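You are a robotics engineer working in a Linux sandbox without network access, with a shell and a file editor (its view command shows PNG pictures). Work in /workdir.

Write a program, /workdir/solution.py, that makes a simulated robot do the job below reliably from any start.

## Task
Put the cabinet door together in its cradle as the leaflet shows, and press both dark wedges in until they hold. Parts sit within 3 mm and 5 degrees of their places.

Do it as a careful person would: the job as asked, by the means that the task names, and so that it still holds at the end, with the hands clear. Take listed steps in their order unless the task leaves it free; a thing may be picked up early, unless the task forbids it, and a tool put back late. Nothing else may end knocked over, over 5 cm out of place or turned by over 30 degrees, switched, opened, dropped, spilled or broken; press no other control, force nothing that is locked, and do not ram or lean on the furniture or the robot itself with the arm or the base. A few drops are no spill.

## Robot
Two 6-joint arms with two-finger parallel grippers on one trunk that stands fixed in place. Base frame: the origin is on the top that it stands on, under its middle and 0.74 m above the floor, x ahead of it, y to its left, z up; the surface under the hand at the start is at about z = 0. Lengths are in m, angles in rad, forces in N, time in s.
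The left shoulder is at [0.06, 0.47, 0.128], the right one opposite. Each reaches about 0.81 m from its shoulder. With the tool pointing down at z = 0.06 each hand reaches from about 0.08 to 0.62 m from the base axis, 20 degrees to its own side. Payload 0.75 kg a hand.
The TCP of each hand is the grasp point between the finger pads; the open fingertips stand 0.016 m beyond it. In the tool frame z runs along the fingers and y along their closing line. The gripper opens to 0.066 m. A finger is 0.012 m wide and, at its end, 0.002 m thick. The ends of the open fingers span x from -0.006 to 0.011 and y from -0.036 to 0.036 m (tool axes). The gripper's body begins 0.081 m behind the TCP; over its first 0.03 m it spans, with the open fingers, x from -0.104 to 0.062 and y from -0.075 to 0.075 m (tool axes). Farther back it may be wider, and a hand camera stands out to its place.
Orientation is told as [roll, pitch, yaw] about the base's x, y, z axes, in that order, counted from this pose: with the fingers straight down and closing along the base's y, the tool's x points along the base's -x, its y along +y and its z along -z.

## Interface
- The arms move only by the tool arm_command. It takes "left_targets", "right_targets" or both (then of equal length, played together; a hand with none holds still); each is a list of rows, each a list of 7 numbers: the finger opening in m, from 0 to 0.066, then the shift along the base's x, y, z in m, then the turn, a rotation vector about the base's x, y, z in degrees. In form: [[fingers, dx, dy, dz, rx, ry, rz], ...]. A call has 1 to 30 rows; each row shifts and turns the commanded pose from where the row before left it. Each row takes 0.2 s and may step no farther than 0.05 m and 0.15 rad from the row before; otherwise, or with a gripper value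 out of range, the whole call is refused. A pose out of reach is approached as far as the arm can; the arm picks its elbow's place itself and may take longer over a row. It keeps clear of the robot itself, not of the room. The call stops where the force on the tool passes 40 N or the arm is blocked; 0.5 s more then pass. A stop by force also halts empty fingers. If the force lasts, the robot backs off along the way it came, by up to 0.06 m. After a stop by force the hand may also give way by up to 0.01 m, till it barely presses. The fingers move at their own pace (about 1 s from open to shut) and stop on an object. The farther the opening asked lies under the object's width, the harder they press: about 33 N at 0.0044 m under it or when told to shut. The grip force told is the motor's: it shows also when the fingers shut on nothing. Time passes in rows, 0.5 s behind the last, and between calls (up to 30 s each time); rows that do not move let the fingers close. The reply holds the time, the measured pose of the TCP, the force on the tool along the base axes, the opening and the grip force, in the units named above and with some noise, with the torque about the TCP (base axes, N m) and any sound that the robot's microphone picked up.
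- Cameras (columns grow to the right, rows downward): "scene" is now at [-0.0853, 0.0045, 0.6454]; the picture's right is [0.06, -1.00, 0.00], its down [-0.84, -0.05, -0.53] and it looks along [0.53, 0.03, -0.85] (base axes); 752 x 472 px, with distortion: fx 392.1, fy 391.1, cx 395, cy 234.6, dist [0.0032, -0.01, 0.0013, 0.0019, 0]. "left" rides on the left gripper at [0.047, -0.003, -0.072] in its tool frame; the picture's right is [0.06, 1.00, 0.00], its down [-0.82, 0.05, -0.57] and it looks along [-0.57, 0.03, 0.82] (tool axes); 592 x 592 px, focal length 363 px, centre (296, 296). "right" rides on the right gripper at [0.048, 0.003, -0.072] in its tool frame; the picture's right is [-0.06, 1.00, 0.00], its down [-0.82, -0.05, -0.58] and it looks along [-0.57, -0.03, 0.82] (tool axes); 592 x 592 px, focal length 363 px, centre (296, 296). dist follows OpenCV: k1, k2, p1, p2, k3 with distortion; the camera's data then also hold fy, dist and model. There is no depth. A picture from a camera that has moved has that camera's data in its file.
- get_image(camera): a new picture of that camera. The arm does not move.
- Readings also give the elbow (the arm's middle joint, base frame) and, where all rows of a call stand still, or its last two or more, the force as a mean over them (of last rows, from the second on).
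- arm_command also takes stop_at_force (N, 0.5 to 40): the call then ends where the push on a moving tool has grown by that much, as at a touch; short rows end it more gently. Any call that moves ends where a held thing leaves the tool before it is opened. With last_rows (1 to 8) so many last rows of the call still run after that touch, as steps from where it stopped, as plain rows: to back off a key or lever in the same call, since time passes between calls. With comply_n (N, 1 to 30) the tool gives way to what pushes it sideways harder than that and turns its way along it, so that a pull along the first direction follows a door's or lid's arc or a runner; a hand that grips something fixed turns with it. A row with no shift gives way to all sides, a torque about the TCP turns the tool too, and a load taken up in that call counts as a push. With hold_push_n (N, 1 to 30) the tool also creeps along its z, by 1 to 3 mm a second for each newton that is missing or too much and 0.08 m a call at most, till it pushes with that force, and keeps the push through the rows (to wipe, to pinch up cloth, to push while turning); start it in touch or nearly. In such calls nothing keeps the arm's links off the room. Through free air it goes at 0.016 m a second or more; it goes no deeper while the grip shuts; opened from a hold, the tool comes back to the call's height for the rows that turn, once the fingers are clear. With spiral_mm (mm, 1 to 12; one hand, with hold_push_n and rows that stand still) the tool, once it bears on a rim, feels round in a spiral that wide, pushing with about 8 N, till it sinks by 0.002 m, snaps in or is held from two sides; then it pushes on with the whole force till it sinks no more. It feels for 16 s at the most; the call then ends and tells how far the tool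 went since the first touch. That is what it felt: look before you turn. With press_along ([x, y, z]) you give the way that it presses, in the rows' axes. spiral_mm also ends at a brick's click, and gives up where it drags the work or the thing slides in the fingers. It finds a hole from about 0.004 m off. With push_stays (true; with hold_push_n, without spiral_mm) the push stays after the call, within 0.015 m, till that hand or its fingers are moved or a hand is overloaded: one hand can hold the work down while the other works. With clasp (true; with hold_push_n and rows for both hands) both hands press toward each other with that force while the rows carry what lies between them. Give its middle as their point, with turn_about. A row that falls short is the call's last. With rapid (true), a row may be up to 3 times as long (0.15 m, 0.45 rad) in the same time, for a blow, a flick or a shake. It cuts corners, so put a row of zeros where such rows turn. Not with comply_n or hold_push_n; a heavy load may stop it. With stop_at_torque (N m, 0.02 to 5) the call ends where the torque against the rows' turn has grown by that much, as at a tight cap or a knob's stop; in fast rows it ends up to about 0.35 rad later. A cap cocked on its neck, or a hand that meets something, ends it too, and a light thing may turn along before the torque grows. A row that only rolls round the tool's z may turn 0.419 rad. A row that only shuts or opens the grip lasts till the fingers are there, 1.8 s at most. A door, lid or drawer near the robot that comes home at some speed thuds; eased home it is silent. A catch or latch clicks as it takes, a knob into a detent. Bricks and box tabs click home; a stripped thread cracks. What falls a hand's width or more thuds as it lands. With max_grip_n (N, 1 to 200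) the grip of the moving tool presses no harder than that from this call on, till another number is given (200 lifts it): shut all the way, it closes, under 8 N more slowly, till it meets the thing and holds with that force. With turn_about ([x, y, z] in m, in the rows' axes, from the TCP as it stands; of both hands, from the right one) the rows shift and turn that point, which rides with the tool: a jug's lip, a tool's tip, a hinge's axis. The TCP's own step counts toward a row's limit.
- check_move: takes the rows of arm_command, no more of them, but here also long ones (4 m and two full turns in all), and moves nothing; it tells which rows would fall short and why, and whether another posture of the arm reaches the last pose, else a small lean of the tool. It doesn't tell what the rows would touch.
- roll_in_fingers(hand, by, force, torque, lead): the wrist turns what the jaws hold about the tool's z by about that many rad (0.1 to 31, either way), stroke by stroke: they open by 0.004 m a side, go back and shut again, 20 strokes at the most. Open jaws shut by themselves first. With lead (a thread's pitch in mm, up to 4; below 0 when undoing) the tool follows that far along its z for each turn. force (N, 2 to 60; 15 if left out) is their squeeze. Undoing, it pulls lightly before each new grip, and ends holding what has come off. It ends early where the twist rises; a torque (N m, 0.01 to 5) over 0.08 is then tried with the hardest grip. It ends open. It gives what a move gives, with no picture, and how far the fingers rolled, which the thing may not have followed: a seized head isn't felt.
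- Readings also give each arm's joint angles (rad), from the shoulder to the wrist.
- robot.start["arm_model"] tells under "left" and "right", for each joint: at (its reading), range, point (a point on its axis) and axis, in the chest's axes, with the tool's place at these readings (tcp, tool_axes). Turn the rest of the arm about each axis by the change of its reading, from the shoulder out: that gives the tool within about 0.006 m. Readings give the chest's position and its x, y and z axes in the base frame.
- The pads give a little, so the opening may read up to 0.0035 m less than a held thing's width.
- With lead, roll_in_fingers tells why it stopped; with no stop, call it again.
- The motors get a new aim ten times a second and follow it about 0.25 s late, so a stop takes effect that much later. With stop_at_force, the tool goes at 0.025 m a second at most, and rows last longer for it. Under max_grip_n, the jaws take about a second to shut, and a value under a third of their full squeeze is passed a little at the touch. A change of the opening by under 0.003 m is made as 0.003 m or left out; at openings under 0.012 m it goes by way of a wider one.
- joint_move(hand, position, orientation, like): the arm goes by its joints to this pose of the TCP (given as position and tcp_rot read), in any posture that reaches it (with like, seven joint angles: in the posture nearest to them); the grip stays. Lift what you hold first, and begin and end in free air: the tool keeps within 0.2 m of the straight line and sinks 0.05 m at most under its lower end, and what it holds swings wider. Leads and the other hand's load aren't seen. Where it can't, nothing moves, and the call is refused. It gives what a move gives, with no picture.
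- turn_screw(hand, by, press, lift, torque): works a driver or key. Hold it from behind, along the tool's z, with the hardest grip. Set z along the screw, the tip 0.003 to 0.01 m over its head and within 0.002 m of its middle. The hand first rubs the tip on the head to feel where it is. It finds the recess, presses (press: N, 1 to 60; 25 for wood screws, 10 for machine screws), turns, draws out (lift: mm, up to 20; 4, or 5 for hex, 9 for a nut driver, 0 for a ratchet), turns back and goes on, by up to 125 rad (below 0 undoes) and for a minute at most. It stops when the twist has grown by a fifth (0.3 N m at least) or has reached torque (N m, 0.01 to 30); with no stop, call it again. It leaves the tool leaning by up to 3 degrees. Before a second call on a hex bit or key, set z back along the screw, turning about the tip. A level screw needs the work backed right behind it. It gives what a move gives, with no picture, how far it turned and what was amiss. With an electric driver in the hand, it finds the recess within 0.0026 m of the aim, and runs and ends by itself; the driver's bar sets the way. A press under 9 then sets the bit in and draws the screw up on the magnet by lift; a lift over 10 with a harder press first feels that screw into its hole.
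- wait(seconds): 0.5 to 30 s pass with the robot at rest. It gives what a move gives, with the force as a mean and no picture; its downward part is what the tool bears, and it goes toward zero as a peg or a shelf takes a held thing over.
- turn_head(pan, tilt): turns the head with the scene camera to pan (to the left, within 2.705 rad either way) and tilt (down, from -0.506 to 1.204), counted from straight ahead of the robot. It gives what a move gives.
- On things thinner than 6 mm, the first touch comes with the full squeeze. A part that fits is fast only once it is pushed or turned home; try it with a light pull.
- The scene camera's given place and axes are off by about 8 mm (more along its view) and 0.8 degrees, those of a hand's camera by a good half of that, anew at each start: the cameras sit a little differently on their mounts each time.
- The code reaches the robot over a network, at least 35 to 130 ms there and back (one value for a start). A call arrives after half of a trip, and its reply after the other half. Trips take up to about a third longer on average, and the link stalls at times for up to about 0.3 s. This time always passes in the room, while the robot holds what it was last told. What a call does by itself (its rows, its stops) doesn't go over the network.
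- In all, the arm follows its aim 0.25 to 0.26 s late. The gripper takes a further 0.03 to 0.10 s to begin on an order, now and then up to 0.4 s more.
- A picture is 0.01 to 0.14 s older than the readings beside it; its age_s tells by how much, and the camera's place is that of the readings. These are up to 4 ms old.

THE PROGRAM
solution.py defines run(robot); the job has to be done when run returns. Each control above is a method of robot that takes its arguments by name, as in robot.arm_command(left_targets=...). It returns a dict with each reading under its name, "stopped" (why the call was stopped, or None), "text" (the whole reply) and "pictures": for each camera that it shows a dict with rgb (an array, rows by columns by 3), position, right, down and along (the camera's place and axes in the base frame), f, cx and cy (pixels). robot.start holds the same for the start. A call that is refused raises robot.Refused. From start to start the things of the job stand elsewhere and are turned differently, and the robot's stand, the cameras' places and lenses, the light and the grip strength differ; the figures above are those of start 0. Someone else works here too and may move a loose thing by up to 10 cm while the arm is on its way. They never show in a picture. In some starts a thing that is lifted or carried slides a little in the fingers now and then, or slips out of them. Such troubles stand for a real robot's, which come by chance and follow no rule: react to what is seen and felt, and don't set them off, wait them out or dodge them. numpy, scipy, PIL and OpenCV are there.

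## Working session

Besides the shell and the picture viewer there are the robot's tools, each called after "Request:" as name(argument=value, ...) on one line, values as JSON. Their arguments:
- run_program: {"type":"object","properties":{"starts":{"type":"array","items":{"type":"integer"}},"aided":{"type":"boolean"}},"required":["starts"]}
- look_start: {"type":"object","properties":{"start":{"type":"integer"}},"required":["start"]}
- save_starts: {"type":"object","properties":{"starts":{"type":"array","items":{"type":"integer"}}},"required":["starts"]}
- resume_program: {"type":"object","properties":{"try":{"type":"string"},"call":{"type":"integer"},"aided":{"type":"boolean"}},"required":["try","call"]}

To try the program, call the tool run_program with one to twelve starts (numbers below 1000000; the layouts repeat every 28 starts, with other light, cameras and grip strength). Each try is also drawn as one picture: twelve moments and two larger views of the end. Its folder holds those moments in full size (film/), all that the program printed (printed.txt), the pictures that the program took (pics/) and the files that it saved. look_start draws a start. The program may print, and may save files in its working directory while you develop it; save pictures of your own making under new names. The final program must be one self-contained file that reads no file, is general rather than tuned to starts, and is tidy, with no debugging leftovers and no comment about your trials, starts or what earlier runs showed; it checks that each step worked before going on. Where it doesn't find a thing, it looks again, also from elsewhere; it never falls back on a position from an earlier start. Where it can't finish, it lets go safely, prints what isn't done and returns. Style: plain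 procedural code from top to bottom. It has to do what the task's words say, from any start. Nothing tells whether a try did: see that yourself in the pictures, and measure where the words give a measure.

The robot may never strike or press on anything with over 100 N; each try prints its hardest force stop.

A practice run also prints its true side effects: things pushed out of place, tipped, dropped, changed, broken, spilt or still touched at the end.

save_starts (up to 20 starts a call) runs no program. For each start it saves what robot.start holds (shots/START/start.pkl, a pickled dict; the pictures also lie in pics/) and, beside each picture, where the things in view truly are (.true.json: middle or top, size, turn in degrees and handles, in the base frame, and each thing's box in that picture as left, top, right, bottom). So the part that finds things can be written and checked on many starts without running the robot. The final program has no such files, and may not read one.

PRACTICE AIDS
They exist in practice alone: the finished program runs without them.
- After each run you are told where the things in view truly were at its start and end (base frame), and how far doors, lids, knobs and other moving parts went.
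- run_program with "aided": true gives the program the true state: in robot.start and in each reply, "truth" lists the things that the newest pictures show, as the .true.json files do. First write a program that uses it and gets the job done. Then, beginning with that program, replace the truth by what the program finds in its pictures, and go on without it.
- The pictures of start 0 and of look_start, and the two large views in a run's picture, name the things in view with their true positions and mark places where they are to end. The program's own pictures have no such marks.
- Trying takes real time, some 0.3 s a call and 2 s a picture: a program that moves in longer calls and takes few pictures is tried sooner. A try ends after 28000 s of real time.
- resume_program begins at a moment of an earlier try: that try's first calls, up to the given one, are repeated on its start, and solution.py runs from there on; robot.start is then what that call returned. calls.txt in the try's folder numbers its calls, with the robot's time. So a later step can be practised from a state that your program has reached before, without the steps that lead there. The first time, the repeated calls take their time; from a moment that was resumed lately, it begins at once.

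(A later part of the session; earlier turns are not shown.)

```bash
cd /workdir; cat src/f_move.py
```

```text
# ---------------------------------------------------------------- moving

# A joint starts to move only once its aim leads it by this much, beyond what its load asks for.
FRICTION = np.array([0.0048, 0.0105, 0.0075, 0.003, 0.0025, 0.005])
JERK = np.array([0.001, 0.0015, 0.003, 0.002, 0.002, 0.003])        # how far from its goal it then stops
GIVE = np.array([0.0035, 0.0035, 0.0028, 0.018, 0.012, 0.03])       # radians for each N m


def bodies_of(job, *without):
    """Shapes and poses of the things, but for the named ones."""
    return [(SHAPES[thing["kind"]], thing["pose"]) for name, thing in job["things"].items()
            if name not in without and thing["state"] != "lost"]


def fixtures(job):
    return [name for name, thing in job["things"].items() if thing["state"] == "fixed"]


def tool_of(arm):
    return tool_pose(arm["hand"], arm["joints"], arm["errors"])


def holder_of(job, name):
    return next((arm for arm in job["arms"].values() if arm["held"] == name), None)


def call(job, control, **arguments):
    """Calls the robot and keeps its readings. Raises RuntimeError on a stop or if a held part is gone."""
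    reply = getattr(job["robot"], control)(**arguments)
    if job["pressed"] and "snap" in str(reply.get("heard")):
        job["pressed"].update(fast=True, pose=job["pressed"]["seat"])
    for hand, arm in job["arms"].items():
        read_arm(arm, reply)
        if reply["stopped"] and (arguments.get("hand") == hand or hand + "_targets" in arguments):
            arm.update(aim=arm["joints"].copy(), knocked=True)
    for arm in job["arms"].values():
        if arm["held"]:
            thing = job["things"][arm["held"]]
            thing["pose"] = tool_of(arm) @ arm["grip"]
            if arm["width"] < 0.003:
                arm["held"] = None
                thing.update(state="lost", tumbled=True)
                raise RuntimeError(f"the {thing['kind']} slipped out of the hand")
    if reply["stopped"]:
        raise RuntimeError(f"a move was stopped: {reply['stopped']}")
    return reply


def read_arm(arm, reply):
    """Keeps the joint readings, made finer by the reading of the tool's place."""
    hand = arm["hand"]
    joints = np.delete(reply[hand + "_joint angles"], 2)
    axes, origins = links(hand, joints, NO_ERRORS)
    slopes = joint_slopes(hand, axes, origins, origins[5])[:3]
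    miss = reply[hand + "_position"] - origins[5]
    arm["joints"] = joints + slopes.T @ np.linalg.solve(slopes @ slopes.T + 0.01 * np.eye(3), miss)
    arm["width"] = reply[hand + "_width"]
    arm["force"] = np.array(reply[hand + "_contact_force"])


def send(job, arm, aims):
    """Leads the arm through these joint aims, a row for each."""
    for first in range(0, len(aims), 30):
        rows = []
        for aim in aims[first:first + 30]:
            step = difference(tool_pose(arm["hand"], aim, NO_ERRORS), tool_pose(arm["hand"], arm["aim"], NO_ERRORS))
            parts = 1 + int(max(length(step[:3]) / 0.045, length(step[3:]) / 0.14))
            rows += [[arm["opening"], *(step[:3] / parts).tolist(), *np.degrees(step[3:] / parts).tolist()]] * parts
            arm["aim"] = aim
        for start in range(0, len(rows), 30):
            call(job, "arm_command", **{arm["hand"] + "_targets": rows[start:start + 30]})


def set_fingers(job, arm, opening):
    opening = float(np.clip(opening, 0, OPEN))
    if opening != arm["opening"]:
        arm["opening"] = opening
        send(job, arm, [arm["aim"]])


def sag(arm, joints):
    """The lead that the joints need to bear the arm's own weight."""
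    axes, origins = links(arm["hand"], joints, NO_ERRORS)
    lifts = joint_slopes(arm["hand"], axes, origins, origins[5] - 0.1 * axes[5][:, 2])[2]
    return lifts * [0, 0.038, 0.028, 0.085, 0.07, 0]


def swing(job, arm, goal, splits=0):
    """One straight move in joint space; in halves or by rows if the robot refuses it."""
    start, aim = arm["joints"], goal + sag(arm, goal)
    tool = tool_pose(arm["hand"], aim, NO_ERRORS)
    axes = tool[:3, :3] @ TOOL_DOWN
    angles = np.arctan2([axes[2, 1], -axes[2, 0], axes[1, 0]], [axes[2, 2], length(axes[:2, 0]), axes[0, 0]])
    try:
        before, arm["aim"] = arm["aim"], aim
        call(job, "joint_move", hand=arm["hand"], position=tool[:3, 3].tolist(), orientation=angles.tolist(),
             like=np.insert(aim, 2, 0).tolist())
    except job["robot"].Refused:
        arm["aim"] = before
        if splits < 2:
            swing(job, arm, (start + goal) / 2, splits + 1)
            return swing(job, arm, goal, splits + 1)
        send(job, arm, np.linspace(before, aim, 2 + int(np.abs(aim - before).max() / 0.06))[1:])
    if np.abs(difference(tool, tool_pose(arm["hand"], arm["joints"], NO_ERRORS))).max() > 0.1:
        raise RuntimeError(f"the {arm['hand']} arm did not get to its posture")
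    seen = aim - arm["joints"] - FRICTION * np.sign(goal - start) - sag(arm, goal)
    arm["lead"] = sag(arm, goal) + np.clip(0.4 * seen, -0.004, 0.004) * (np.abs(goal - start) > 0.04)


def obstacles_for(job, arm, *without):
    return bodies_of(job, arm["held"], *without) + arm_bodies(job["arms"][OTHER[arm["hand"]]])


def load_of(job, arm):
    return load_balls(SHAPES[job["things"][arm["held"]]["kind"]], arm["grip"]) if arm["held"] else None


def way_out(arm, joints, room):
    """Postures that begin with these and take the hand straight back or up, out of a tight place."""
    tool = tool_pose(arm["hand"], joints, arm["errors"])
    best, most = joints[None], room(joints)[0]
    least = most - 0.002
    for way in (np.array([0, 0, 1]), -tool[:3, 2]):
        tools = np.array([shift(*way * 0.01 * k) @ tool for k in range(13)])
        path = postures(arm["hand"], tools, arm["errors"])[int(joints[4] < 0)]
        for count in range(2, len(path) + 1):
            if most > ROOM or not (np.abs(path[count - 1] - path[count - 2]) < 0.25).all():
                break
            here = room(path[count - 1])[0]
            if here < least:
                break
            if here > most + 0.002:
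                best, most = path[:count], here
    return best


def travel(job, arm, goal):
    """Takes the arm and what it holds to a posture, round everything that is known."""
    if np.abs(goal - arm["joints"]).max() < 0.04:
        return
    bodies, load = obstacles_for(job, arm), load_of(job, arm)

    def room(joints):
        return room_for(arm, joints, bodies, arm["width"], load, job["floor"])

    leaving, coming = way_out(arm, arm["joints"], room), way_out(arm, goal, room)[::-1]
    path = (route(leaving[-1], coming[0], room, ROOM, job["rng"])
            or route(leaving[-1], coming[0], room, 0.6 * ROOM, job["rng"]))
    if path is None:
        raise RuntimeError(f"no free way for the {arm['hand']} arm")
    lead_along(job, arm, leaving[1:])
    for corner in path:
        for stage in np.linspace(arm["joints"], corner, 2 + int(np.abs(corner - arm["joints"]) @ LEVERS / 1.1))[1:]:
            swing(job, arm, stage)
    if np.abs(arm["joints"] - coming[0]).max() > 0.15:
        raise RuntimeError(f"the {arm['hand']} arm did not get to its posture")
    lead_along(job, arm, coming[1:], free=True)


def park(job, arm):
    travel(job, arm, PARKED)


def bend_elbow(job, arm):
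    """Brings back an elbow that is straight or bent the wrong way. It only gets over in a sweep at full stretch."""
    travel(job, arm, np.array([0.0, 0.05, 0.16, 0.0, 0.8, 0.0]))
    travel(job, arm, np.array([0.0, 0.45, 0.4, 0.0, 2.0, 0.0]))
    park(job, arm)


def lead_along(job, arm, path, free=False):
    """Leads the joints through these postures, making up for their friction and sag. In free air it learns the sag."""
    if not len(path):
        return
    before = arm["joints"]
    lead = np.clip(arm["aim"] - before, arm["lead"] - FRICTION - 0.005, arm["lead"] + FRICTION + 0.005)
    aims = []
    for joints, step in zip(path, np.diff(np.vstack([before, path]), axis=0)):
        way = np.sign(step) * (np.abs(step) * min(len(path), 3) > 0.001)
        wanted = arm["lead"] + FRICTION * way
        lead = np.where(way * (wanted - lead) > 0, wanted, lead)
        aims.append(joints + lead)
    send(job, arm, aims)
    arm["lead"] = arm["lead"] + sag(arm, path[-1]) - sag(arm, before)
    if free and np.abs(path[-1] - arm["joints"]).max() < 0.012:
        seen = arm["aim"] - arm["joints"] - FRICTION * way
        arm["lead"] = arm["lead"] + 0.35 * (seen - arm["lead"]) * (way * (arm["joints"] - before) > 0.003)


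def follow(job, arm, tools, free=False):
    """Leads the tool through these poses, which lie close to one another."""
    path = postures(arm["hand"], np.array(tools), arm["errors"])[int(arm["joints"][4] < 0)]
    if not (np.abs(np.diff(np.vstack([arm["joints"], path]), axis=0)) < 0.4).all():
        raise RuntimeError(f"the {arm['hand']} arm can't follow a straight line here")
    lead_along(job, arm, path, free)


def steer(job, arm, goal, free=False):
    """Leads the tool along a straight line."""
    start = tool_of(arm)
    change = difference(goal, start)
    count = 1 + int(max(length(change[:3]), 0.2 * length(change[3:])) / 0.01)
    follow(job, arm, [nudged(start, change * k / count) for k in range(1, count + 1)], free)


def edge_toward(job, arm, goal, points, weights, free):
    """A short move with only those joints whose help outweighs their jerk. Gives False if there are none.

    The weights tell how much a miss of the tool's given points counts, along the base's axes.
    """
    tool = tool_of(arm)
    axes, origins = links(arm["hand"], arm["joints"], arm["errors"])
    scale = np.array(weights) / np.sqrt(len(points))
    slopes = [joint_slopes(arm["hand"], axes, origins, point) for point in apply(tool, points)]
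    slopes = np.vstack([scale[:, None] * slope[:3] for slope in slopes] + [0.06 * slopes[0][3:]])
    miss = np.r_[(scale * (apply(goal, points) - apply(tool, points))).ravel(), 0.06 * difference(goal, tool)[3:]]
    best, least = None, miss @ miss
    for chosen in (np.arange(1, 64)[:, None] >> np.arange(6) & 1):
        used = slopes * chosen
        step = np.linalg.solve(used.T @ used + 1e-5 * np.eye(6), used.T @ miss)
        left = ((miss - used @ step) ** 2).sum() + ((used * JERK) ** 2).sum()
        if left < least:
            best, least = step, left
    if best is not None:
        lead_along(job, arm, arm["joints"] + np.outer([0.5, 1], best), free)
    return best is not None


def settle(job, arm, goal, points=(PINCH,), weights=(1, 1, 1), tries=5):
    """Brings the tool's given points as near to their goal as the joints allow. Gives the miss that is left."""
    if length(difference(goal, tool_of(arm)) * [1, 1, 1, 0.2, 0.2, 0.2]) > 0.008:
        steer(job, arm, goal, free=True)
    for _ in range(tries):
        if not edge_toward(job, arm, goal, points, weights, True):
            break
    return np.linalg.norm((apply(goal, points) - apply(tool_of(arm), points)) * weights, axis=1).max()


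def press(job, arm, touch, force):
    """Lets the fingertips bear down with this force, straight above or below where this tool pose has them."""
    rise = (apply(tool_of(arm), FINGERTIP) - apply(touch, FINGERTIP))[2]
    joints = postures(arm["hand"], shift(z=rise) @ touch, arm["errors"])[int(arm["joints"][4] < 0)]
    if not (np.abs(joints - arm["joints"]) < 0.1).all():
        raise RuntimeError(f"the {arm['hand']} hand has slid off")
    axes, origins = links(arm["hand"], joints, arm["errors"])
    torques = -force * joint_slopes(arm["hand"], axes, origins, apply(shift(z=rise) @ touch, FINGERTIP))[2]
    aim = joints + arm["lead"] + GIVE * torques + FRICTION * np.clip(torques / 0.5, -1, 1) * 0.8
    send(job, arm, np.linspace(arm["aim"], aim, 2 + int(np.abs(aim - arm["aim"]).max() / 0.015))[1:])


# ---------------------------------------------------------------- looking

def snap(job, camera):
    """A picture whose camera pose is fitted to the cradle and racks; this also calibrates the camera or arm."""
    view = view_of(job["robot"].get_image(camera=camera)["pictures"][camera])
    view.update(camera=camera, robot=POLE + [body for arm in job["arms"].values() for body in arm_bodies(arm)])
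    arm = job["arms"].get(camera)
    jitter = spread_of(0.0004, 0.0012)
    if arm:
        view["pose"], slope = camera_model(arm, arm["joints"])
        doubt, wide = slope @ arm["doubt"] @ slope.T + 2 * jitter, spread_of(0.008, 0.04)
    else:
        view["pose"], doubt = job["scene"] or (view["pose"], spread_of(0.008, 0.015))
        wide = spread_of(0.008, 0.015)
    colour = table_colour(view, bodies_of(job))
    if colour is not None and len(job["table"][camera]) < 7:
        job["table"][camera].append(colour)
    usual = np.median(job["table"][camera] or job["table"]["scene"], 0)
    view["table"] = usual if colour is None else usual - usual.mean() + colour.mean()
    if not job["things"]:
        return view
    names = fixtures(job)
    fixed, others = [(SHAPES[name], job["things"][name]["pose"]) for name in names], bodies_of(job, *names)
    found = fit_camera(view, fixed, others, view["pose"], doubt, job["rng"])
    for _ in range(3):
        if found["support"] < 0.55 and found["count"] > 60 and (not arm or len(arm["sightings"]) < 6):
            again = fit_camera(view, fixed, others, view["pose"], wide, job["rng"])
            found = again if again["support"] > found["support"] else found
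    if found["support"] >= 0.55 and found["count"] > 30:
        view.update(pose=found["pose"], fitted=True)
        if not arm:
            job["scene"] = view["pose"], 2 * jitter
        elif found["count"] > 60:
            trust = np.linalg.inv(np.linalg.inv(found["weight"] / 4 + np.eye(6)) + jitter)
            arm["sightings"].append((arm["joints"], view["pose"], trust))
            calibrate(arm)
    return view


def pictures(job, *cameras):
    call(job, "wait", seconds=0.5)
    return [snap(job, camera) for camera in cameras]


def singly(job, *cameras):
    """Pictures as groups of one, to be fitted one after another."""
    return [[view] for view in pictures(job, *cameras)]


def viewpoint(job, arm, points, distance, liking, without=(), keep_off=()):
    """The posture from which the hand's camera best shows the points; liking(view, joints) adds to the choice."""
    rng, middle = job["rng"], points.mean(0)
    count = 1500
    rise, heading = rng.uniform(0.15, 1.45, count), rng.uniform(-np.pi, np.pi, count)
    axes = about(2, heading) @ about(1, np.pi / 2 + rise) @ about(2, rng.uniform(-np.pi, np.pi, count))
    places = middle - axes[..., 2] * rng.uniform(*distance, (count, 1))
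    cameras = pose(axes @ about(0, -rng.uniform(0.0, 0.4, count)), places)
    _, joints, cost = reachable(arm, (cameras @ inverse(arm["mount"]))[:, None])
    joints = joints[:, 0]
    cost = 0.2 * cost + 0.08 * np.abs(joints - arm["joints"]) @ LEVERS
    kept = np.nonzero(cost < np.quantile(np.r_[cost, 9], 0.7))[0][:300]
    if len(kept):
        bodies = obstacles_for(job, arm) + list(keep_off)
        kept = kept[room_for(arm, joints[kept], bodies, arm["width"], None, job["floor"]) > ROOM + 0.005][:100]
    best, most = None, -np.inf
    for index in kept:
        view = {**arm["lens"], "pose": camera_model(arm, joints[index])[0],
                "robot": POLE + arm_bodies(arm, joints[index])[:2] + arm_bodies(job["arms"][OTHER[arm["hand"]]])}
        shown = showing(view, points, bodies_of(job, *without)).mean()
        worth = shown + liking(view, joints[index]) - cost[index] if shown > 0.2 else -np.inf
        if worth > most:
            best, most = joints[index], worth
    return best


def look_at(job, arm, points, distance, liking, without=(), keep_off=()):
    """Takes the free hand to a good viewpoint and gives its picture in a list, or an empty list."""
    set_fingers(job, arm, OPEN)
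    joints = viewpoint(job, arm, points, distance, liking, without, keep_off)
    if joints is None:
        return []
    travel(job, arm, joints)
    return pictures(job, arm["hand"])


def skin_of(thing):
    return apply(thing["pose"], SHAPES[thing["kind"]]["skin"][:40])


def refit(job, name, groups, doubt):
    """Fits a thing to one group of views after another, about where it should be; the last counts most.

    Gives 1, and keeps the new pose, if some group bears it out; else -1 if one speaks against it; else 0.
    """
    thing = job["things"][name]
    shape, others = SHAPES[thing["kind"]], bodies_of(job, name)
    verdict = 0
    for views in filter(None, groups):
        best = None
        for scale in (1, 3, 3, 6, 10):
            found = fit_body(views, shape, others, thing["pose"], doubt * scale ** 2, job["rng"])
            if scale > 1:
                found = fit_body(views, shape, others, found["pose"], doubt, job["rng"])
                found["support"] -= 5 / (found["count"] + 5)        # a wide search matches a few edges by chance
            if not best or found["support"] + found["worth"] > best["support"] + best["worth"] + 0.02 * scale:
                best = found
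            if best["count"] < 8 or (scale > 1 and best["support"] > 0.7):
                break
        if best["support"] > 0.5:
            thing["pose"], verdict = best["pose"], 1
            doubt = np.linalg.inv(np.linalg.inv(doubt) + best["weight"] / 4) + spread_of(0.0012, 0.006)
        elif not verdict and best["support"] < 0.33 and best["count"] > 25:
            verdict = -1
    arm = holder_of(job, name)
    if arm:
        arm["grip"] = inverse(tool_of(arm)) @ thing["pose"]
    return verdict


def other_poses(job, arm, views):
    """Where the held part may have got to, by turning about the line of the pads or by sliding between the fingers."""
    tool, grip, rng, count = tool_of(arm), arm["grip"], job["rng"], 15000
    for angle in (0.5, -0.5, 1, -1, 1.5, -1.5):
        yield tool @ shift(*PINCH) @ turn(y=angle) @ shift(*-PINCH) @ grip
    shape = SHAPES[job["things"][arm["held"]]["kind"]]
    touches = apply(grip, rng.uniform(shape["low"], shape["high"], (count, 3))) * [1, 0, 1]
    angles, depths = rng.uniform(-np.pi, np.pi, count), rng.uniform(-0.06, 0.008, count)
    frames = (tool @ pose(about(1, angles), np.outer(depths, (0, 0, 1)))
              @ pose(about(1, np.zeros(count)), -touches) @ grip)
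    maps = [evidence(view, shape["material"], bodies_of(job, arm["held"])) for view in views]
    points = (shape["skin"][:60] @ np.swapaxes(frames[:, :3, :3], 1, 2) + frames[:, None, :3, 3]).astype(np.float32)
    yield from frames[np.argsort(-agreement(votes(views, maps, points)).mean(1))[:4]]


def measure_held(job, arm, *groups):
    """Finds how the part lies in the hand. Of a wedge, the fingers hide too much from the hand's own camera."""
    tool, thing, grip = tool_of(arm), job["things"][arm["held"]], arm["grip"]
    twist = 0.025 if arm["width"] > 0.03 else 0.015
    groups = [[view for view in views if (view["camera"], thing["kind"]) != (arm["hand"], "wedge")] for views in groups]
    for number, frame in enumerate(itertools.chain([tool @ grip], other_poses(job, arm, sum(groups, [])))):
        thing["pose"], carry = frame, carried_to(apply(tool, PINCH), frame[:3, 3])
        doubt = carry @ own_spread(tool, np.array([0.003, 0.0015, 0.003]), np.array([twist, 0.04, twist])) @ carry.T
        if refit(job, arm["held"], groups, doubt) >= (1 if number else 0):
            return
    arm["grip"], thing["pose"] = grip, tool @ grip
    raise RuntimeError(f"the {thing['kind']} can't be made out in the hand")
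```

```bash
cd /workdir; sed -n 1,330p src/h_carry.py
```

```text
# ---------------------------------------------------------------- choosing holds

HOVER = 0.012           # above the height at which a part begins to enter
HAND_OVER = 1.2         # its cost against that of awkward holds
HOPELESS = 6.0          # the cost of a hold that is hardly worth trying

# Per kind: its leading points; the heights above its seat at which they pass a rim, at which it is checked
# and at which it is let go; how far it is lifted at first; how far from its middle and how hard it is pushed home.
FITS = {"rail": {"tips": [(0, 0, -RAIL_END)], "rims": (0.044, 0.035),
                 "check": 0.0, "release": 0.0, "lift": 0.065, "push": (0, 15)},
        "panel": {"tips": [(0, -0.06, -0.068), (0, 0.06, -0.068)], "rims": (0.173, 0.129, 0.009),
                  "check": 0.02, "release": 0.02, "lift": 0.065, "push": (0.015, 15)},
        "upper stile": {"tips": [(0, -PITCH, -0.0225), (0, PITCH, -0.0225)], "rims": (0.044, 0.035, 0.008),
                        "check": 0.0, "release": 0.0, "lift": 0.065, "push": (0.1, 20)},
        "wedge": {"tips": [(0, 0, -WEDGE_END)], "rims": (0.0305,),
                  "check": 0.018, "release": 0.01, "lift": 0.042, "push": (0, 30)}}
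FITS["end rail"] = FITS["middle rail"] = FITS["rail"]


def lift_for(thing):
    return np.array([0, 0, FITS[thing["kind"]]["lift"]])


def seats_for(job, kind):
    """The poses in the door that are still free for this kind of part."""
    ends = [shift(y=-PITCH, z=RAIL_HEIGHT), turn(z=np.pi) @ shift(y=-PITCH, z=RAIL_HEIGHT)]
    wedge = shift(y=0.1685, z=DOOR_TOP - 0.0065)
    seats = {"rail": ends + [shift(z=RAIL_HEIGHT)], "end rail": ends, "middle rail": [shift(z=RAIL_HEIGHT)],
             "panel": [shift(y=side * PITCH / 2, z=PANEL_HEIGHT) for side in (1, -1)],
             "upper stile": [shift(z=UPPER_HEIGHT)], "wedge": [wedge, turn(z=np.pi) @ wedge]}[kind]
    taken = [thing["seat"][:3, 3] for thing in job["things"].values() if thing["state"] == "placed"]
    return [seat for seat in (job["jig"] @ seat for seat in seats)
            if all(length(seat[:3, 3] - place) > 0.01 for place in taken)]


def cheapest(plans):
    return min(plans, key=lambda plan: plan["cost"], default=None)


def shunned(arm, tools):
    """A cost for tool poses that are like those in which this arm has failed."""
    unlike = [((tools - failed)[:, :3] ** 2).sum(1) @ [2, 2, 2, 1500] for failed in arm["failed"]]
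    return 0.8 * np.exp(-np.reshape(unlike, (len(unlike), len(tools)))).sum(0)


def holds(arm, tools, openings, way, bodies):
    """Those of the tool poses that the arm can come in to, with these openings, and can carry from along way.

    Gives their numbers, their postures (backed off, at the part, half way, at the end of the way) and costs.
    """
    chains = np.stack([tools @ shift(z=-BACK_OFF), tools, shift(*way / 2) @ tools, shift(*way) @ tools], 1)
    index, joints, cost = reachable(arm, chains)
    room, openings = np.full(len(index), ROOM), np.broadcast_to(openings, len(tools))[index]
    for stage in (1, 0, 2, 3):
        for opening in np.unique(openings):
            alive = (room > 0.001) & (openings == opening)
            if alive.any():
                room[alive] = np.minimum(room[alive], room_for(arm, joints[alive, stage], bodies, opening))
    kept = room > 0.001
    return index[kept], joints[kept], (cost + shunned(arm, tools[index]) + 90 * np.maximum(0.008 - room, 0))[kept]


def seat_holds(job, arm, name, seat, tools, widths):
    """Like holds, for putting the part into this seat; the tool poses are given in the seat's frame."""
    fit = FITS[job["things"][name]["kind"]]
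    return holds(arm, seat @ shift(z=fit["release"]) @ tools, widths + SLACK,
                 seat[:3, 2] * (fit["rims"][0] + HOVER - fit["release"]), bodies_of(job, name))


def good_grasps(job, arm, name):
    """The grasps with which this arm could put the part into a free seat, with their widths and costs."""
    kind = job["things"][name]["kind"]
    tools, widths, costs = GRASPS[kind]
    good = []
    for seat in seats_for(job, kind):
        index, _, cost = seat_holds(job, arm, name, seat, tools, widths)
        good += [(flip @ tools[index], widths[index], costs[index] + cost) for flip in SYMMETRIES[kind]]
    return [np.concatenate(part) for part in zip(*good)]


def some_of(costs, count, rng):
    """Numbers of the cheapest and of some others."""
    order = np.argsort(costs)
    return np.r_[order[:count // 3], rng.permutation(order[count // 3:])[:count - count // 3]].astype(int)


def partners(grasps, tool, width, count, rng):
    """Those of the grasps with which a second hand can take the part from this hold."""
    index = np.nonzero(grasps[0][:, :3, 2] @ tool[:3, 2] < 0.4)[0]
    index = index[some_of(grasps[2][index], count, rng)]
    tools, widths, costs = (part[index] for part in grasps)
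    apart = np.zeros(len(index))
    for each in np.unique(widths):
        apart[widths == each] = hands_apart(tools[widths == each], each, tool, width)
    kept = apart > 0.006
    return tools[kept], widths[kept], (costs + 60 * np.maximum(0.012 - apart, 0))[kept]


def plan_pick(job, name, onward=True, hands=HANDS):
    """The cheapest way to pick the part up, counting the hand-overs on its way into the door, or None."""
    thing, rng = job["things"][name], job["rng"]
    good = {hand: good_grasps(job, arm, name) if onward else GRASPS[thing["kind"]] for hand, arm in job["arms"].items()}
    bodies, plans = bodies_of(job, name), []
    for hand in hands:
        arm = job["arms"][hand]
        for direct, (tools, widths, costs) in ((True, good[hand]), (False, GRASPS[thing["kind"]])):
            index, joints, cost = holds(arm, thing["pose"] @ tools, widths + SLACK, lift_for(thing), bodies)
            cost = cost + costs[index] + rng.uniform(0, 0.05, len(index))
            for k in some_of(cost, 3 if direct else 60, rng):
                total = cost[k] + (0 if direct else HAND_OVER)
                if total > min((plan["cost"] for plan in plans), default=np.inf):
                    continue
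                if not direct:
                    after = partners(good[OTHER[hand]], tools[index[k]], widths[index[k]], 200, rng)[2]
                    total += after.min(initial=3 * HAND_OVER)
                plans.append({"cost": total, "arm": arm, "grasp": tools[index[k]], "width": widths[index[k]],
                              "joints": joints[k]})
    return cheapest(plans)


def plan_tweeze(job, name):
    """How to take a wedge out of a tight place with the very fingertips, at any slant that there is room for."""
    thing, rng, count = job["things"][name], job["rng"], 5000
    bodies, plans = bodies_of(job, name), []
    for (axis, width), slack in itertools.product(enumerate((WEDGE_THICKNESS, 0.009, 2 * WEDGE_END)), (0.008, 0.013)):
        lines = np.outer(rng.choice([-1, 1], count), np.eye(3)[axis])
        ways = (rng.normal(size=(count, 3)) * 0.6 - thing["pose"][2, :3]) * (lines == 0)
        ways /= np.linalg.norm(ways, axis=1)[:, None]
        depth, along = rng.uniform(-0.0005, 0.004, count), rng.uniform(-0.016, 0.019, count) * (axis < 2)
        square = pose(np.stack([np.cross(lines, ways), lines, ways], 2),
                      depth[:, None] * ways + np.outer(along, (0, 0, 1)))
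        slant = rng.normal(size=(count, 3)) * [1, 0, 1] * 0.002 / width
        grasps = square @ pose(Rotation.from_rotvec(slant).as_matrix()) @ shift(*-FINGERTIP)
        tools, balls = thing["pose"] @ grasps, hand_balls(width + slack)
        placed = placed_balls(tools[:, :3, :3], tools[:, :3, 3], balls)
        room = np.minimum(gaps_to(bodies, placed, balls[:, 3]) + 0.001,
                          gaps_to([(SHAPES["wedge"], thing["pose"])], placed, balls[:, 3]))
        costs = (-600 * np.minimum(room, 0.004) - 300 * depth + 20 * np.abs(along)
                 + 1.5 * np.linalg.norm(slant, axis=1) + 2 * tools[:, 2, 2])
        kept = np.nonzero((room > 0.0015) & ((placed[..., 2] - balls[:, 3]).min(1) > 0.001))[0]
        for arm in job["arms"].values():
            index, joints, cost = holds(arm, tools[kept], width + slack, lift_for(thing), bodies)
            plans += [{"cost": costs[k] + extra, "arm": arm, "width": width, "opening": width + slack,
                       "grasp": shift(*-0.0015 * thing["pose"][2, :3]) @ grasps[k], "joints": chain,
                       "hold": square[k] @ shift(*-FINGERTIP)}
                      for k, chain, extra in zip(kept[index], joints, cost)]
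    return cheapest(plans)


def midair(job, arm, count):
    """Poses for the held part out in the open, with the arm's postures there and backed off, and their costs."""
    frames = pose(Rotation.from_quat(job["rng"].normal(size=(count, 4))).as_matrix(),
                  job["rng"].uniform((0.12, -0.15, 0.26), (0.4, 0.15, 0.44), (count, 3)))
    tools = frames @ inverse(arm["grip"])
    index, joints, cost = reachable(arm, np.stack([tools, tools @ shift(z=-BACK_OFF)], 1))
    return frames[index], joints, cost + 0.15 * np.abs(joints[:, 0] - arm["joints"]) @ LEVERS


def plan_hand_over(job, giver, grasps):
    """Where the other hand can take the held part with one of these grasps, or None."""
    taker, rng = job["arms"][OTHER[giver["hand"]]], job["rng"]
    tools, widths, costs = partners(grasps, inverse(giver["grip"]), giver["width"], 600, rng)
    if not len(tools):
        return None
    costs = costs + shunned(taker, tools)
    frames, joints, cost = midair(job, giver, 12000)
    grasp = np.argsort(costs)[(rng.random(len(frames)) ** 2 * len(tools)).astype(int)]
    takes = frames @ tools[grasp]
    index, other_joints, other_cost = reachable(taker, np.stack([takes @ shift(z=-BACK_OFF), takes], 1))
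    bodies, load = bodies_of(job, giver["held"]), load_of(job, giver)
    for k in np.argsort(cost[index] + other_cost + costs[grasp[index]])[:150]:
        giving, taking = joints[index[k]], other_joints[k]
        if (room_for(giver, giving, bodies + arm_bodies(taker, taking[1])[3:], OPEN, load).min() > ROOM
                and room_for(taker, taking, bodies + arm_bodies(giver, giving[0])[3:], OPEN).min() > ROOM):
            return {"giving": giving[0], "joints": taking, "grasp": tools[grasp[index[k]]],
                    "width": widths[grasp[index[k]]], "arm": taker}
    return None


# ---------------------------------------------------------------- taking parts

def widest(arm, joints, width, bodies):
    """An opening that leaves room both round a part of this width and to the bodies."""
    openings = np.minimum(width + np.array([0.024, 0.018, 0.014, 0.01]), OPEN)
    rooms = [min(room_for(arm, joints, bodies, opening).min(), (opening - width) / 2) for opening in openings]
    return openings[int(np.argmax(np.round(rooms, 3)))]


def back_off(job, arm):
    steer(job, arm, tool_of(arm) @ shift(z=-BACK_OFF))


def close_on(job, name, plan):
    """Goes in from the backed-off pose and shuts the fingers on the part; backs off again if that fails."""
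    arm, opening = plan["arm"], plan["arm"]["opening"]
    goal = job["things"][name]["pose"] @ plan["grasp"]
    settle(job, arm, goal @ shift(z=-0.03), tries=1)
    for back in (0.02, 0.01, 0):
        steer(job, arm, goal @ shift(z=-back))
        if length(difference(goal @ shift(z=-back), tool_of(arm))[:3]) > 0.006:
            break
    else:
        if settle(job, arm, goal, tries=3) < 0.004:
            set_fingers(job, arm, 0)
            call(job, "wait", seconds=0.5)
            if max(plan["width"] - 0.0045, 0.003) < arm["width"] < max(plan["width"] + 0.0015, WEDGE_HEAD):
                return
            set_fingers(job, arm, opening)
    back_off(job, arm)
    raise RuntimeError(f"the fingers did not get hold of the {job['things'][name]['kind']}")


def feel_taper(arm):
    """Sets right how a wedge lies in the hand by the fingers' opening, which is wide only across its head."""
    at_head, across = apply(inverse(arm["grip"]), PINCH)[2] > 0, abs(arm["grip"][1, 1]) > 0.7
    wide = WEDGE_THICKNESS < arm["width"] < WEDGE_HEAD
    if wide and not at_head:
        arm["grip"] = arm["grip"] @ turn(x=np.pi)
    if wide != across and (wide or at_head):
        arm["grip"] = arm["grip"] @ turn(z=np.pi / 2)


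def let_go(job, arm):
    """Gives up the hold on a part that the hand can get no farther with."""
    name, arm["held"] = arm["held"], None
    job["things"][name].update(state="lost", tumbled=True)
    set_fingers(job, arm, arm["width"] + 0.016)
    back_off(job, arm)
    lose(job, name)


def check_unmoved(thing, before, grasp, leeway=1):
    change = difference(thing["pose"] @ grasp, before @ grasp) / leeway
    if length(change[:3]) > 0.01 or length(change[3:]) > 0.15:
        raise RuntimeError(f"the {thing['kind']} has shifted")


def approach(job, name, plan):
    """Takes the hand up to the part and sees that it is still there. An unclear view will do from the third time on."""
    arm, thing = plan["arm"], job["things"][name]
    travel(job, arm, plan["joints"][0])
    before = thing["pose"]
    if refit(job, name, singly(job, "scene", arm["hand"]), spread_of(0.002, 0.015)) < (1 if thing["misses"] < 3 else 0):
        lose(job, name)
    check_unmoved(thing, before, plan["grasp"])


def comes_free(job, arm):
    """Tries a pressed wedge with a light pull. If the stile comes along, the wedge holds and is left where it was."""
    tool, wedge, stile = tool_of(arm), job["things"][arm["held"]], job["things"]["upper stile"]
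    steer(job, arm, shift(z=0.016) @ tool)
    doubt = own_spread(stile["seat"], np.array([0.001, 0.001, 0.004]), np.array([0.02, 0.005, 0.005]))
    seen = refit(job, "upper stile", [pictures(job, arm["hand"], "scene")], doubt) > 0
    stays, stile["pose"] = seen and height_of(stile).max() < 0.005, stile["seat"]
    if not stays:
        steer(job, arm, shift(z=-0.002) @ tool)
        arm["held"] = None
        wedge.update(state="placed", fast=seen, pose=tool @ arm["grip"])
        set_fingers(job, arm, arm["width"] + 0.016)
        back_off(job, arm)
    return stays


def pick(job, name, plan):
    arm, thing = plan["arm"], job["things"][name]
    thing["misses"] += 1
    arm["failed"].append(thing["pose"] @ plan["grasp"])
    set_fingers(job, arm, plan.get("opening") or widest(arm, plan["joints"][:2], plan["width"], bodies_of(job, name)))
    approach(job, name, plan)
    close_on(job, name, plan)
    arm.update(held=name, grip=inverse(plan.get("hold", plan["grasp"])))
    arm["failed"].pop()
    thing.update(state="held", misses=0, tries=0)
    if thing["kind"] == "wedge":
        feel_taper(arm)
    lifted = shift(*lift_for(thing)) @ tool_of(arm)
    try:
        if thing["kind"] == "wedge" and thing["pushes"] and not comes_free(job, arm):
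            return
        steer(job, arm, lifted)
    except RuntimeError:
        if arm["held"]:
            let_go(job, arm)
        raise
    measure_held(job, arm, *singly(job, "scene", arm["hand"]))


def hand_over(job, giver, plan):
    taker, name = plan["arm"], giver["held"]
    park(job, taker)
    travel(job, giver, plan["giving"])
    set_fingers(job, taker, plan["width"] + 0.016)
    planned = job["things"][name]["pose"]
    measure_held(job, giver, *singly(job, giver["hand"], "scene"))
    check_unmoved(job["things"][name], planned, plan["grasp"])
    travel(job, taker, plan["joints"][0])
    measure_held(job, giver, *singly(job, taker["hand"]))
    taker["failed"].append(plan["grasp"])
    close_on(job, name, plan)
    taker["failed"].pop()
    giver["held"] = None
    taker.update(held=name, grip=inverse(plan["grasp"]))
    if job["things"][name]["kind"] == "wedge":
        feel_taper(taker)
    set_fingers(job, giver, giver["width"] + 0.012)
    back_off(job, giver)
    measure_held(job, taker, *singly(job, "scene", taker["hand"]))
    park(job, giver)


def door_to_come(job, kind):
    """The parts that will stand in the cradle by the time that this kind of part is wanted."""
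    kinds = ("rail", "panel") if kind == "upper stile" else ("rail",)
    return [(SHAPES[each], seat) for each in kinds for seat in seats_for(job, each)]


def room_round(job, name, frames, margin):
    """For each of these poses of a part, its distance from the other things and the door to come, less the margin."""
    thing = job["things"][name]
    rim = load_balls(SHAPES[thing["kind"]], pose())
    bodies = bodies_of(job, name) + door_to_come(job, thing["kind"]) + POLE + list(map(base_of, job["arms"].values()))
    return gaps_to(bodies, placed_balls(frames[:, :3, :3], frames[:, :3, 3], rim), rim[:, 3] + margin)


def prospect(job, name, frame):
    """What it would cost to take the part on to the door from this pose."""
    moved = {**job, "things": {**job["things"], name: {**job["things"][name], "pose": frame}}}
    plan = plan_pick(moved, name) or plan_scoop(moved, name)
    return min(plan["cost"], HOPELESS) if plan else HOPELESS
```

```bash
cd /workdir; sed -n 330,600p src/h_carry.py
```

```text
def set_down(job, arm):
    """Lays the held part on a free spot of the table, where it can be taken again beside the growing door.

    Where the hold allows no pose in which the part would rest, it is let go as low as can be.
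    """
    name, rng, count = arm["held"], job["rng"], 12000
    thing = job["things"][name]
    shape = SHAPES[thing["kind"]]
    rests = np.array([pose()] if thing["kind"] == "upper stile" else
                     [turn(*way * np.pi / 2) for way in np.vstack([np.eye(3)[:2], -np.eye(3)[:2]])])
    frames = rests[rng.integers(len(rests), size=count)]
    tilted = rng.random(count) < 0.4
    tilts = Rotation.from_rotvec(rng.normal(size=(count, 3)) * 0.4 * tilted[:, None]).as_matrix()
    frames[:, :3, :3] = about(2, rng.uniform(-np.pi, np.pi, count)) @ tilts @ frames[:, :3, :3]
    frames[:, :2, 3] = rng.uniform((0.05, -0.3), (0.55, 0.4), (count, 2))
    drop = rng.choice([0, 0, 0, 0, 0.004, 0.008, 0.014, 0.025], count)
    frames[:, 2, 3] = drop - (frames[:, 2, :3] @ np.vstack(shape["solids"]).T).min(1)
    room = room_round(job, name, frames, 0.012)
    frames, tilted, drop, room = (part[room > 0] for part in (frames, tilted, drop, room))
    index, joints, cost = holds(arm, frames @ inverse(arm["grip"]), arm["width"] + 2 * SLACK,
                                lift_for(thing), bodies_of(job, name) + door_to_come(job, thing["kind"]))
    if not len(index):
        raise RuntimeError(f"there is no free spot for the {thing['kind']}")
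    cost = (cost - 30 * room[index] + 0.5 * np.abs(joints[:, 1] - arm["joints"]) @ LEVERS
            + tilted[index] * (8 + 50 * frames[index, 2, 3]) + 700 * drop[index])
    best = min(some_of(cost, 12 if thing["kind"] == "wedge" else 6, rng),
               key=lambda k: 0.5 * cost[k] + prospect(job, name, frames[index[k]]))
    frame, joints, falls = frames[index[best]], joints[best], tilted[index[best]] or drop[index[best]] > 0
    park(job, job["arms"][OTHER[arm["hand"]]])
    travel(job, arm, joints[-1])
    settle(job, arm, shift(z=0.008) @ frame @ inverse(arm["grip"]), tries=1)
    steer(job, arm, shift(z=-0.003) @ frame @ inverse(arm["grip"]))
    arm["held"] = None
    thing.update(state="loose", pose=frame, moves=thing["moves"] + 1, tumbled=thing["tumbled"] or falls)
    set_fingers(job, arm, widest(arm, joints[:2], arm["width"], bodies_of(job, name)))
    back_off(job, arm)
    if falls or refit(job, name, singly(job, arm["hand"], "scene"), spread_of(0.002, 0.015)) < 1:
        thing["state"] = "lost"


# ---------------------------------------------------------------- telling which way round a part is

def read_taper(job, name):
    """Looks closely at a fallen wedge, at one face after another, to tell its head from its tip."""
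    thing = job["things"][name]
    guesses = thing["pose"] @ np.array([turn(x=flip) @ turn(z=roll) for flip in (0, np.pi) for roll in (0, np.pi / 2)])
    place, merits, views = thing["pose"][:3, 3], np.zeros(4), []
    for attempt in range(5):
        def facing(view, joints):
            return 2 * abs(unit(view["pose"][:3, 3] - place) @ thing["pose"][:3, attempt % 2])

        for hand in sorted(HANDS, key=lambda hand: length(SHOULDER[hand] - place)):
            park(job, job["arms"][OTHER[hand]])
            seen = look_at(job, job["arms"][hand], skin_of(thing), (0.13, 0.2 + 0.04 * attempt), facing, [name])
            if seen:
                break
        views += seen
        for k, frame in enumerate(guesses if seen else ()):
            for doubt in (spread_of(0.003, 0.06), spread_of(0.001, 0.03)):
                found = fit_body(seen, SHAPES["wedge"], bodies_of(job, name), frame, doubt, job["rng"])
                frame = found["pose"]
            merits[k] += found["support"] + found["worth"]
        if len(views) > 1 and np.diff(np.sort(merits))[-1] > 0.15:
            break
    thing["pose"] = guesses[merits.argmax()]
    if refit(job, name, [views], spread_of(0.002, 0.05)) < 1:
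        lose(job, name)
    thing["tumbled"] = False


def edge_points(kind, side):
    """Rows of points across one edge of a rail or stile: its two rims, and between them where a groove would be."""
    runs = np.linspace(-0.052, 0.052, 21)
    if kind == "upper stile":
        runs = np.sign(runs + 0.001) * (0.025 + 2 * np.abs(runs))
    points = np.array([[(x, side * 0.0225, run) for x in (-0.007, -0.0025, 0, 0.0025, 0.007)] for run in runs])
    return points[..., [0, 2, 1]] if kind == "upper stile" else points


def show_edge(job, arm, points):
    """Turns this edge of the held part to the scene camera, and gives the picture."""
    frames, joints, cost = midair(job, arm, 12000)
    sights = np.einsum("nij,ni->nj", frames[:, :3, :3], job["scene"][0][:3, 3] - frames[:, :3, 3])
    far = np.linalg.norm(sights, axis=1)
    sights /= far[:, None]
    facing = sights @ unit(points.mean((0, 1)))
    cost = cost + 4 * far + 3 * np.abs(np.abs(sights[:, 0]) - 0.45) + 9 * np.maximum(0.6 - facing, 0)
    best = np.argsort(cost)[:250]
    best = best[room_for(arm, joints[best, 0], obstacles_for(job, arm), arm["width"], load_of(job, arm)) > ROOM]
    if not len(best):
        raise RuntimeError("the part can't be turned to the camera")
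    for k in best:
        view = {**job["scene lens"], "pose": job["scene"][0], "robot": arm_bodies(arm, joints[k, 0])}
        shown = showing(view, apply(frames[k], points).reshape(-1, 3), []).reshape(-1, 5).all(1)
        cost[k] += 10 * max(0.55 - shown.mean(), 0)
    travel(job, arm, joints[best[cost[best].argmin()], 0])
    views = pictures(job, "scene")
    measure_held(job, arm, views)
    return views[0]


def groove_contrast(job, name, view, points):
    """How much the middle of this edge differs in brightness from its rims."""
    points = apply(job["things"][name]["pose"], points.reshape(-1, 3))
    shown = showing(view, points, bodies_of(job, name)).reshape(-1, 5).all(1)
    light = np.log(colours_at(view, project(view, points)[0]).mean(1) + 4).reshape(-1, 5)[shown]
    if len(light) < 5:
        return None
    light = np.median(light - light[:, [0, 4]].mean(1, keepdims=True), 0)
    return np.abs(light[1:4]).max() - abs(light[0])


def read_grooves(job, arm):
    """Finds out which edges of the held part have a groove: that tells the rails apart, and a stile's underside."""
    name = arm["held"]
    thing, grooved = job["things"][name], {}
    for side in (1, -1):
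        points = edge_points(thing["kind"], side)
        for _ in range(4):
            contrast = groove_contrast(job, name, show_edge(job, arm, points), points)
            if contrast is not None and not 0.12 < contrast < 0.3:
                grooved[side] = contrast >= 0.3
                break
    stile, both = thing["kind"] == "upper stile", all(grooved.values())
    kind = "upper stile" if stile else "middle rail" if both else "end rail"
    if len(grooved) < 2 or not any(grooved.values()) or (stile and both) or not seats_for(job, kind):
        raise RuntimeError(f"the {thing['kind']}'s grooves can't be made out")
    if not grooved[-1 if stile else 1]:
        arm["grip"] = arm["grip"] @ (turn(y=np.pi) if stile else turn(z=np.pi))
    thing.update(kind=kind, pose=tool_of(arm) @ arm["grip"], tumbled=False)


# ---------------------------------------------------------------- working with the fingertips

def pointing(leans):
    """Tool poses with the fingertips at the origin, pointing down but for these leans about the tool's x and y."""
    return np.array([turn(x=np.pi) @ turn(z=roll) @ turn(*lean) @ shift(*-FINGERTIP)
                     for roll in np.radians(np.arange(0, 360, 15)) for lean in leans])


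STEEP = pointing([(0, lean) for lean in (0, 0.2, -0.2, 0.4, -0.4)])
SLANTED = pointing(list(itertools.product((0, 0.4, -0.4), (0, 0.3, -0.3, 0.6, -0.6, 0.9, -0.9))))


def touches(job, name, spot, way, stances):
    """The ways to set the shut fingertips on this spot of a part, and to move them along way."""
    tools, plans = spot @ stances, []
    for hand, arm in job["arms"].items():
        index, joints, cost = holds(arm, tools, 0.004, way, bodies_of(job, name))
        cost = cost + 4 * (1 + tools[index, :3, 2] @ spot[:3, 2]) + length(SHOULDER[hand] - spot[:3, 3])
        plans += [{"cost": cost[k], "arm": arm, "tool": stances[index[k]], "joints": joints[k], "way": way}
                  for k in range(len(index))]
    return plans


def feel_down(job, arm, touch, deepest):
    """Lowers the fingertips in short steps, from just above this tool pose, until they bear on something."""
    settle(job, arm, shift(z=0.005) @ touch, [FINGERTIP], (1, 1, 0.3))
    idle = arm["force"][2]
    for _ in range(12):
        before = apply(tool_of(arm), FINGERTIP)[2]
        sunk = apply(touch, FINGERTIP)[2] - before
        steer(job, arm, shift(z=-sunk - 0.005) @ touch)
        if before - apply(tool_of(arm), FINGERTIP)[2] < 0.001 or sunk > deepest or arm["force"][2] > idle + 14:
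            return


def plan_drag(job, name, share):
    """How to draw a lying part toward more room, by a spot this share of the way to its end; or None."""
    thing = job["things"][name]
    place, shape = thing["pose"][:3, 3], SHAPES[thing["kind"]]
    above = apply(thing["pose"], share * shape["high"] * (shape["high"] == shape["high"].max())) + [0, 0, 1]
    hull = solid_of([np.vstack(shape["solids"])], WOOD)
    spot = shift(*above - [0, 0, cast([(hull, thing["pose"])], above, np.array([[0, 0, -1.0]]))[0][0]])
    ways = np.array([(far * np.cos(angle), far * np.sin(angle), 0)
                     for angle in np.arange(16) * np.pi / 8 for far in (0.04, 0.09, 0.15)])
    room = np.array([room_round(job, name, np.array([shift(*way * stage) @ thing["pose"] for way in ways]),
                                0.02 * (stage == 1)) for stage in np.linspace(0, 1, 7)])
    costs = (-60 * room[-1] + 4 * np.linalg.norm((place + ways - job["jig"][:3, 3]) * [1, 0.6, 0], axis=1)
             + job["rng"].uniform(0, 0.3 * thing["moves"], len(ways)))
    free = (room[1:-1].min(0) > np.minimum(room[0], 0.005) - 0.002) & (room[-1] > -0.02) & on_table(place + ways, 0.08)
    plans = []
    for k in np.argsort(costs):
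        plan = free[k] and len(plans) < 14 and cheapest(touches(job, name, spot, ways[k], SLANTED))
        if plan:
            cost = plan["cost"] + 0.5 * costs[k] + prospect(job, name, shift(*ways[k]) @ thing["pose"])
            plans.append({**plan, "cost": cost, "tool": spot @ plan["tool"]})
    return cheapest(plans)


def drag(job, name):
    """Draws a lying part along the table with the fingertips."""
    thing = job["things"][name]
    thing["moves"] += 1
    shares = job["rng"].permutation([0, -0.65, 0.65]) if thing["moves"] > 2 else (0, -0.65, 0.65)
    plan = next(filter(None, (plan_drag(job, name, share) for share in shares)), None)
    if not plan:
        thing.update(state="lost", tumbled=True)
        raise RuntimeError(f"the {thing['kind']} lies where the fingers can't take it")
    arm, touch = plan["arm"], plan["tool"]
    set_fingers(job, arm, 0)
    travel(job, arm, plan["joints"][0])
    try:
        feel_down(job, arm, touch, 0.006)
        steer(job, arm, shift(*plan["way"]) @ shift(z=-0.003) @ tool_of(arm))
    finally:
        thing["pose"] = shift(*plan["way"]) @ thing["pose"]
        steer(job, arm, shift(z=BACK_OFF) @ tool_of(arm))
    park(job, arm)
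    thing.update(state="lost", misses=0)


def plan_scoop(job, name):
    """How to get one finger under the rim of a fallen panel, which is too wide for the jaws; or None."""
    if job["things"][name]["kind"] != "panel":
        return None
    frame = job["things"][name]["pose"]
    up = np.array([np.copysign(1, frame[2, 0]), 0, 0])
    options = []
    for inward, half in (((0, 0, 1), 0.068), ((0, 0, -1), 0.068), ((0, 1, 0), 0.0605), ((0, -1, 0), 0.0605)):
        for roll, pitch, depth, opening in itertools.product(
                (1, -1), np.radians((0, 10, 20, 29, 33)), (0.008, 0.014, 0.025, 0.045), (0.035, OPEN)):
            rim = pose(np.array([np.cross(roll * up, inward), roll * up, inward]).T, -half * np.array(inward))
            grasp = rim @ shift(*[0, 0, depth] - FINGERTIP)
            under = rim @ turn(x=roll * pitch) @ shift(*[0, roll * (opening / 2 - 0.0006), depth] - FINGERTIP)
            outside = shift(*np.multiply(inward, -depth - 0.015)) @ under
            raised = under @ shift(y=roll * max(2 * half * np.sin(pitch) - opening / 2, 0))
            chain = frame @ np.array([shift(*0.035 * up) @ outside, outside, under, raised])
            options.append({"tools": np.array([*chain, shift(z=0.065) @ chain[-1]]), "opening": opening, "grasp": grasp,
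                            "cost": pitch - 40 * depth + 0.5 * abs(inward[1])})
    plans = []
    for arm in job["arms"].values():
        for index, joints, cost in zip(*reachable(arm, np.array([option["tools"] for option in options]))):
            option = options[index]
            room = room_for(arm, joints, bodies_of(job, name), option["opening"], floor=-0.003).min()
            if room > 0.002:
                cost += option["cost"] + shunned(arm, option["tools"][2:3])[0]
                plans.append({**option, "arm": arm, "joints": joints, "cost": cost})
    return cheapest(plans)


def scoop(job, name, plan):
    """Slides the lower finger under the panel's rim, tips the panel up with it and shuts the jaws."""
    arm, thing = plan["arm"], job["things"][name]
    thing["misses"] += 1
    arm["failed"].append(plan["tools"][2])
    set_fingers(job, arm, plan["opening"])
    before = thing["pose"]
    approach(job, name, plan)
    above, outside, under, raised, lifted = thing["pose"] @ inverse(before) @ plan["tools"]
    if min(apply(outside, FINGERTIP + [0, side * plan["opening"] / 2, 0])[2] for side in (1, -1)) < 0.007:
        feel_down(job, arm, outside, 0.008)
        under, raised = shift(z=tool_of(arm)[2, 3] - outside[2, 3] - 0.001) @ np.array([under, raised])
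    else:
        settle(job, arm, outside)
    steer(job, arm, under)
    steer(job, arm, under @ shift(z=0.002))
    steer(job, arm, raised)
    set_fingers(job, arm, 0)
    call(job, "wait", seconds=0.5)
    if arm["width"] < 0.004:
        set_fingers(job, arm, plan["opening"])
        back_off(job, arm)
        lose(job, name)
    arm["failed"].pop()
    arm.update(held=name, grip=inverse(plan["grasp"]))
    thing.update(state="held", misses=0, tries=0)
    steer(job, arm, lifted)
    measure_held(job, arm, *singly(job, arm["hand"], "scene"))
```

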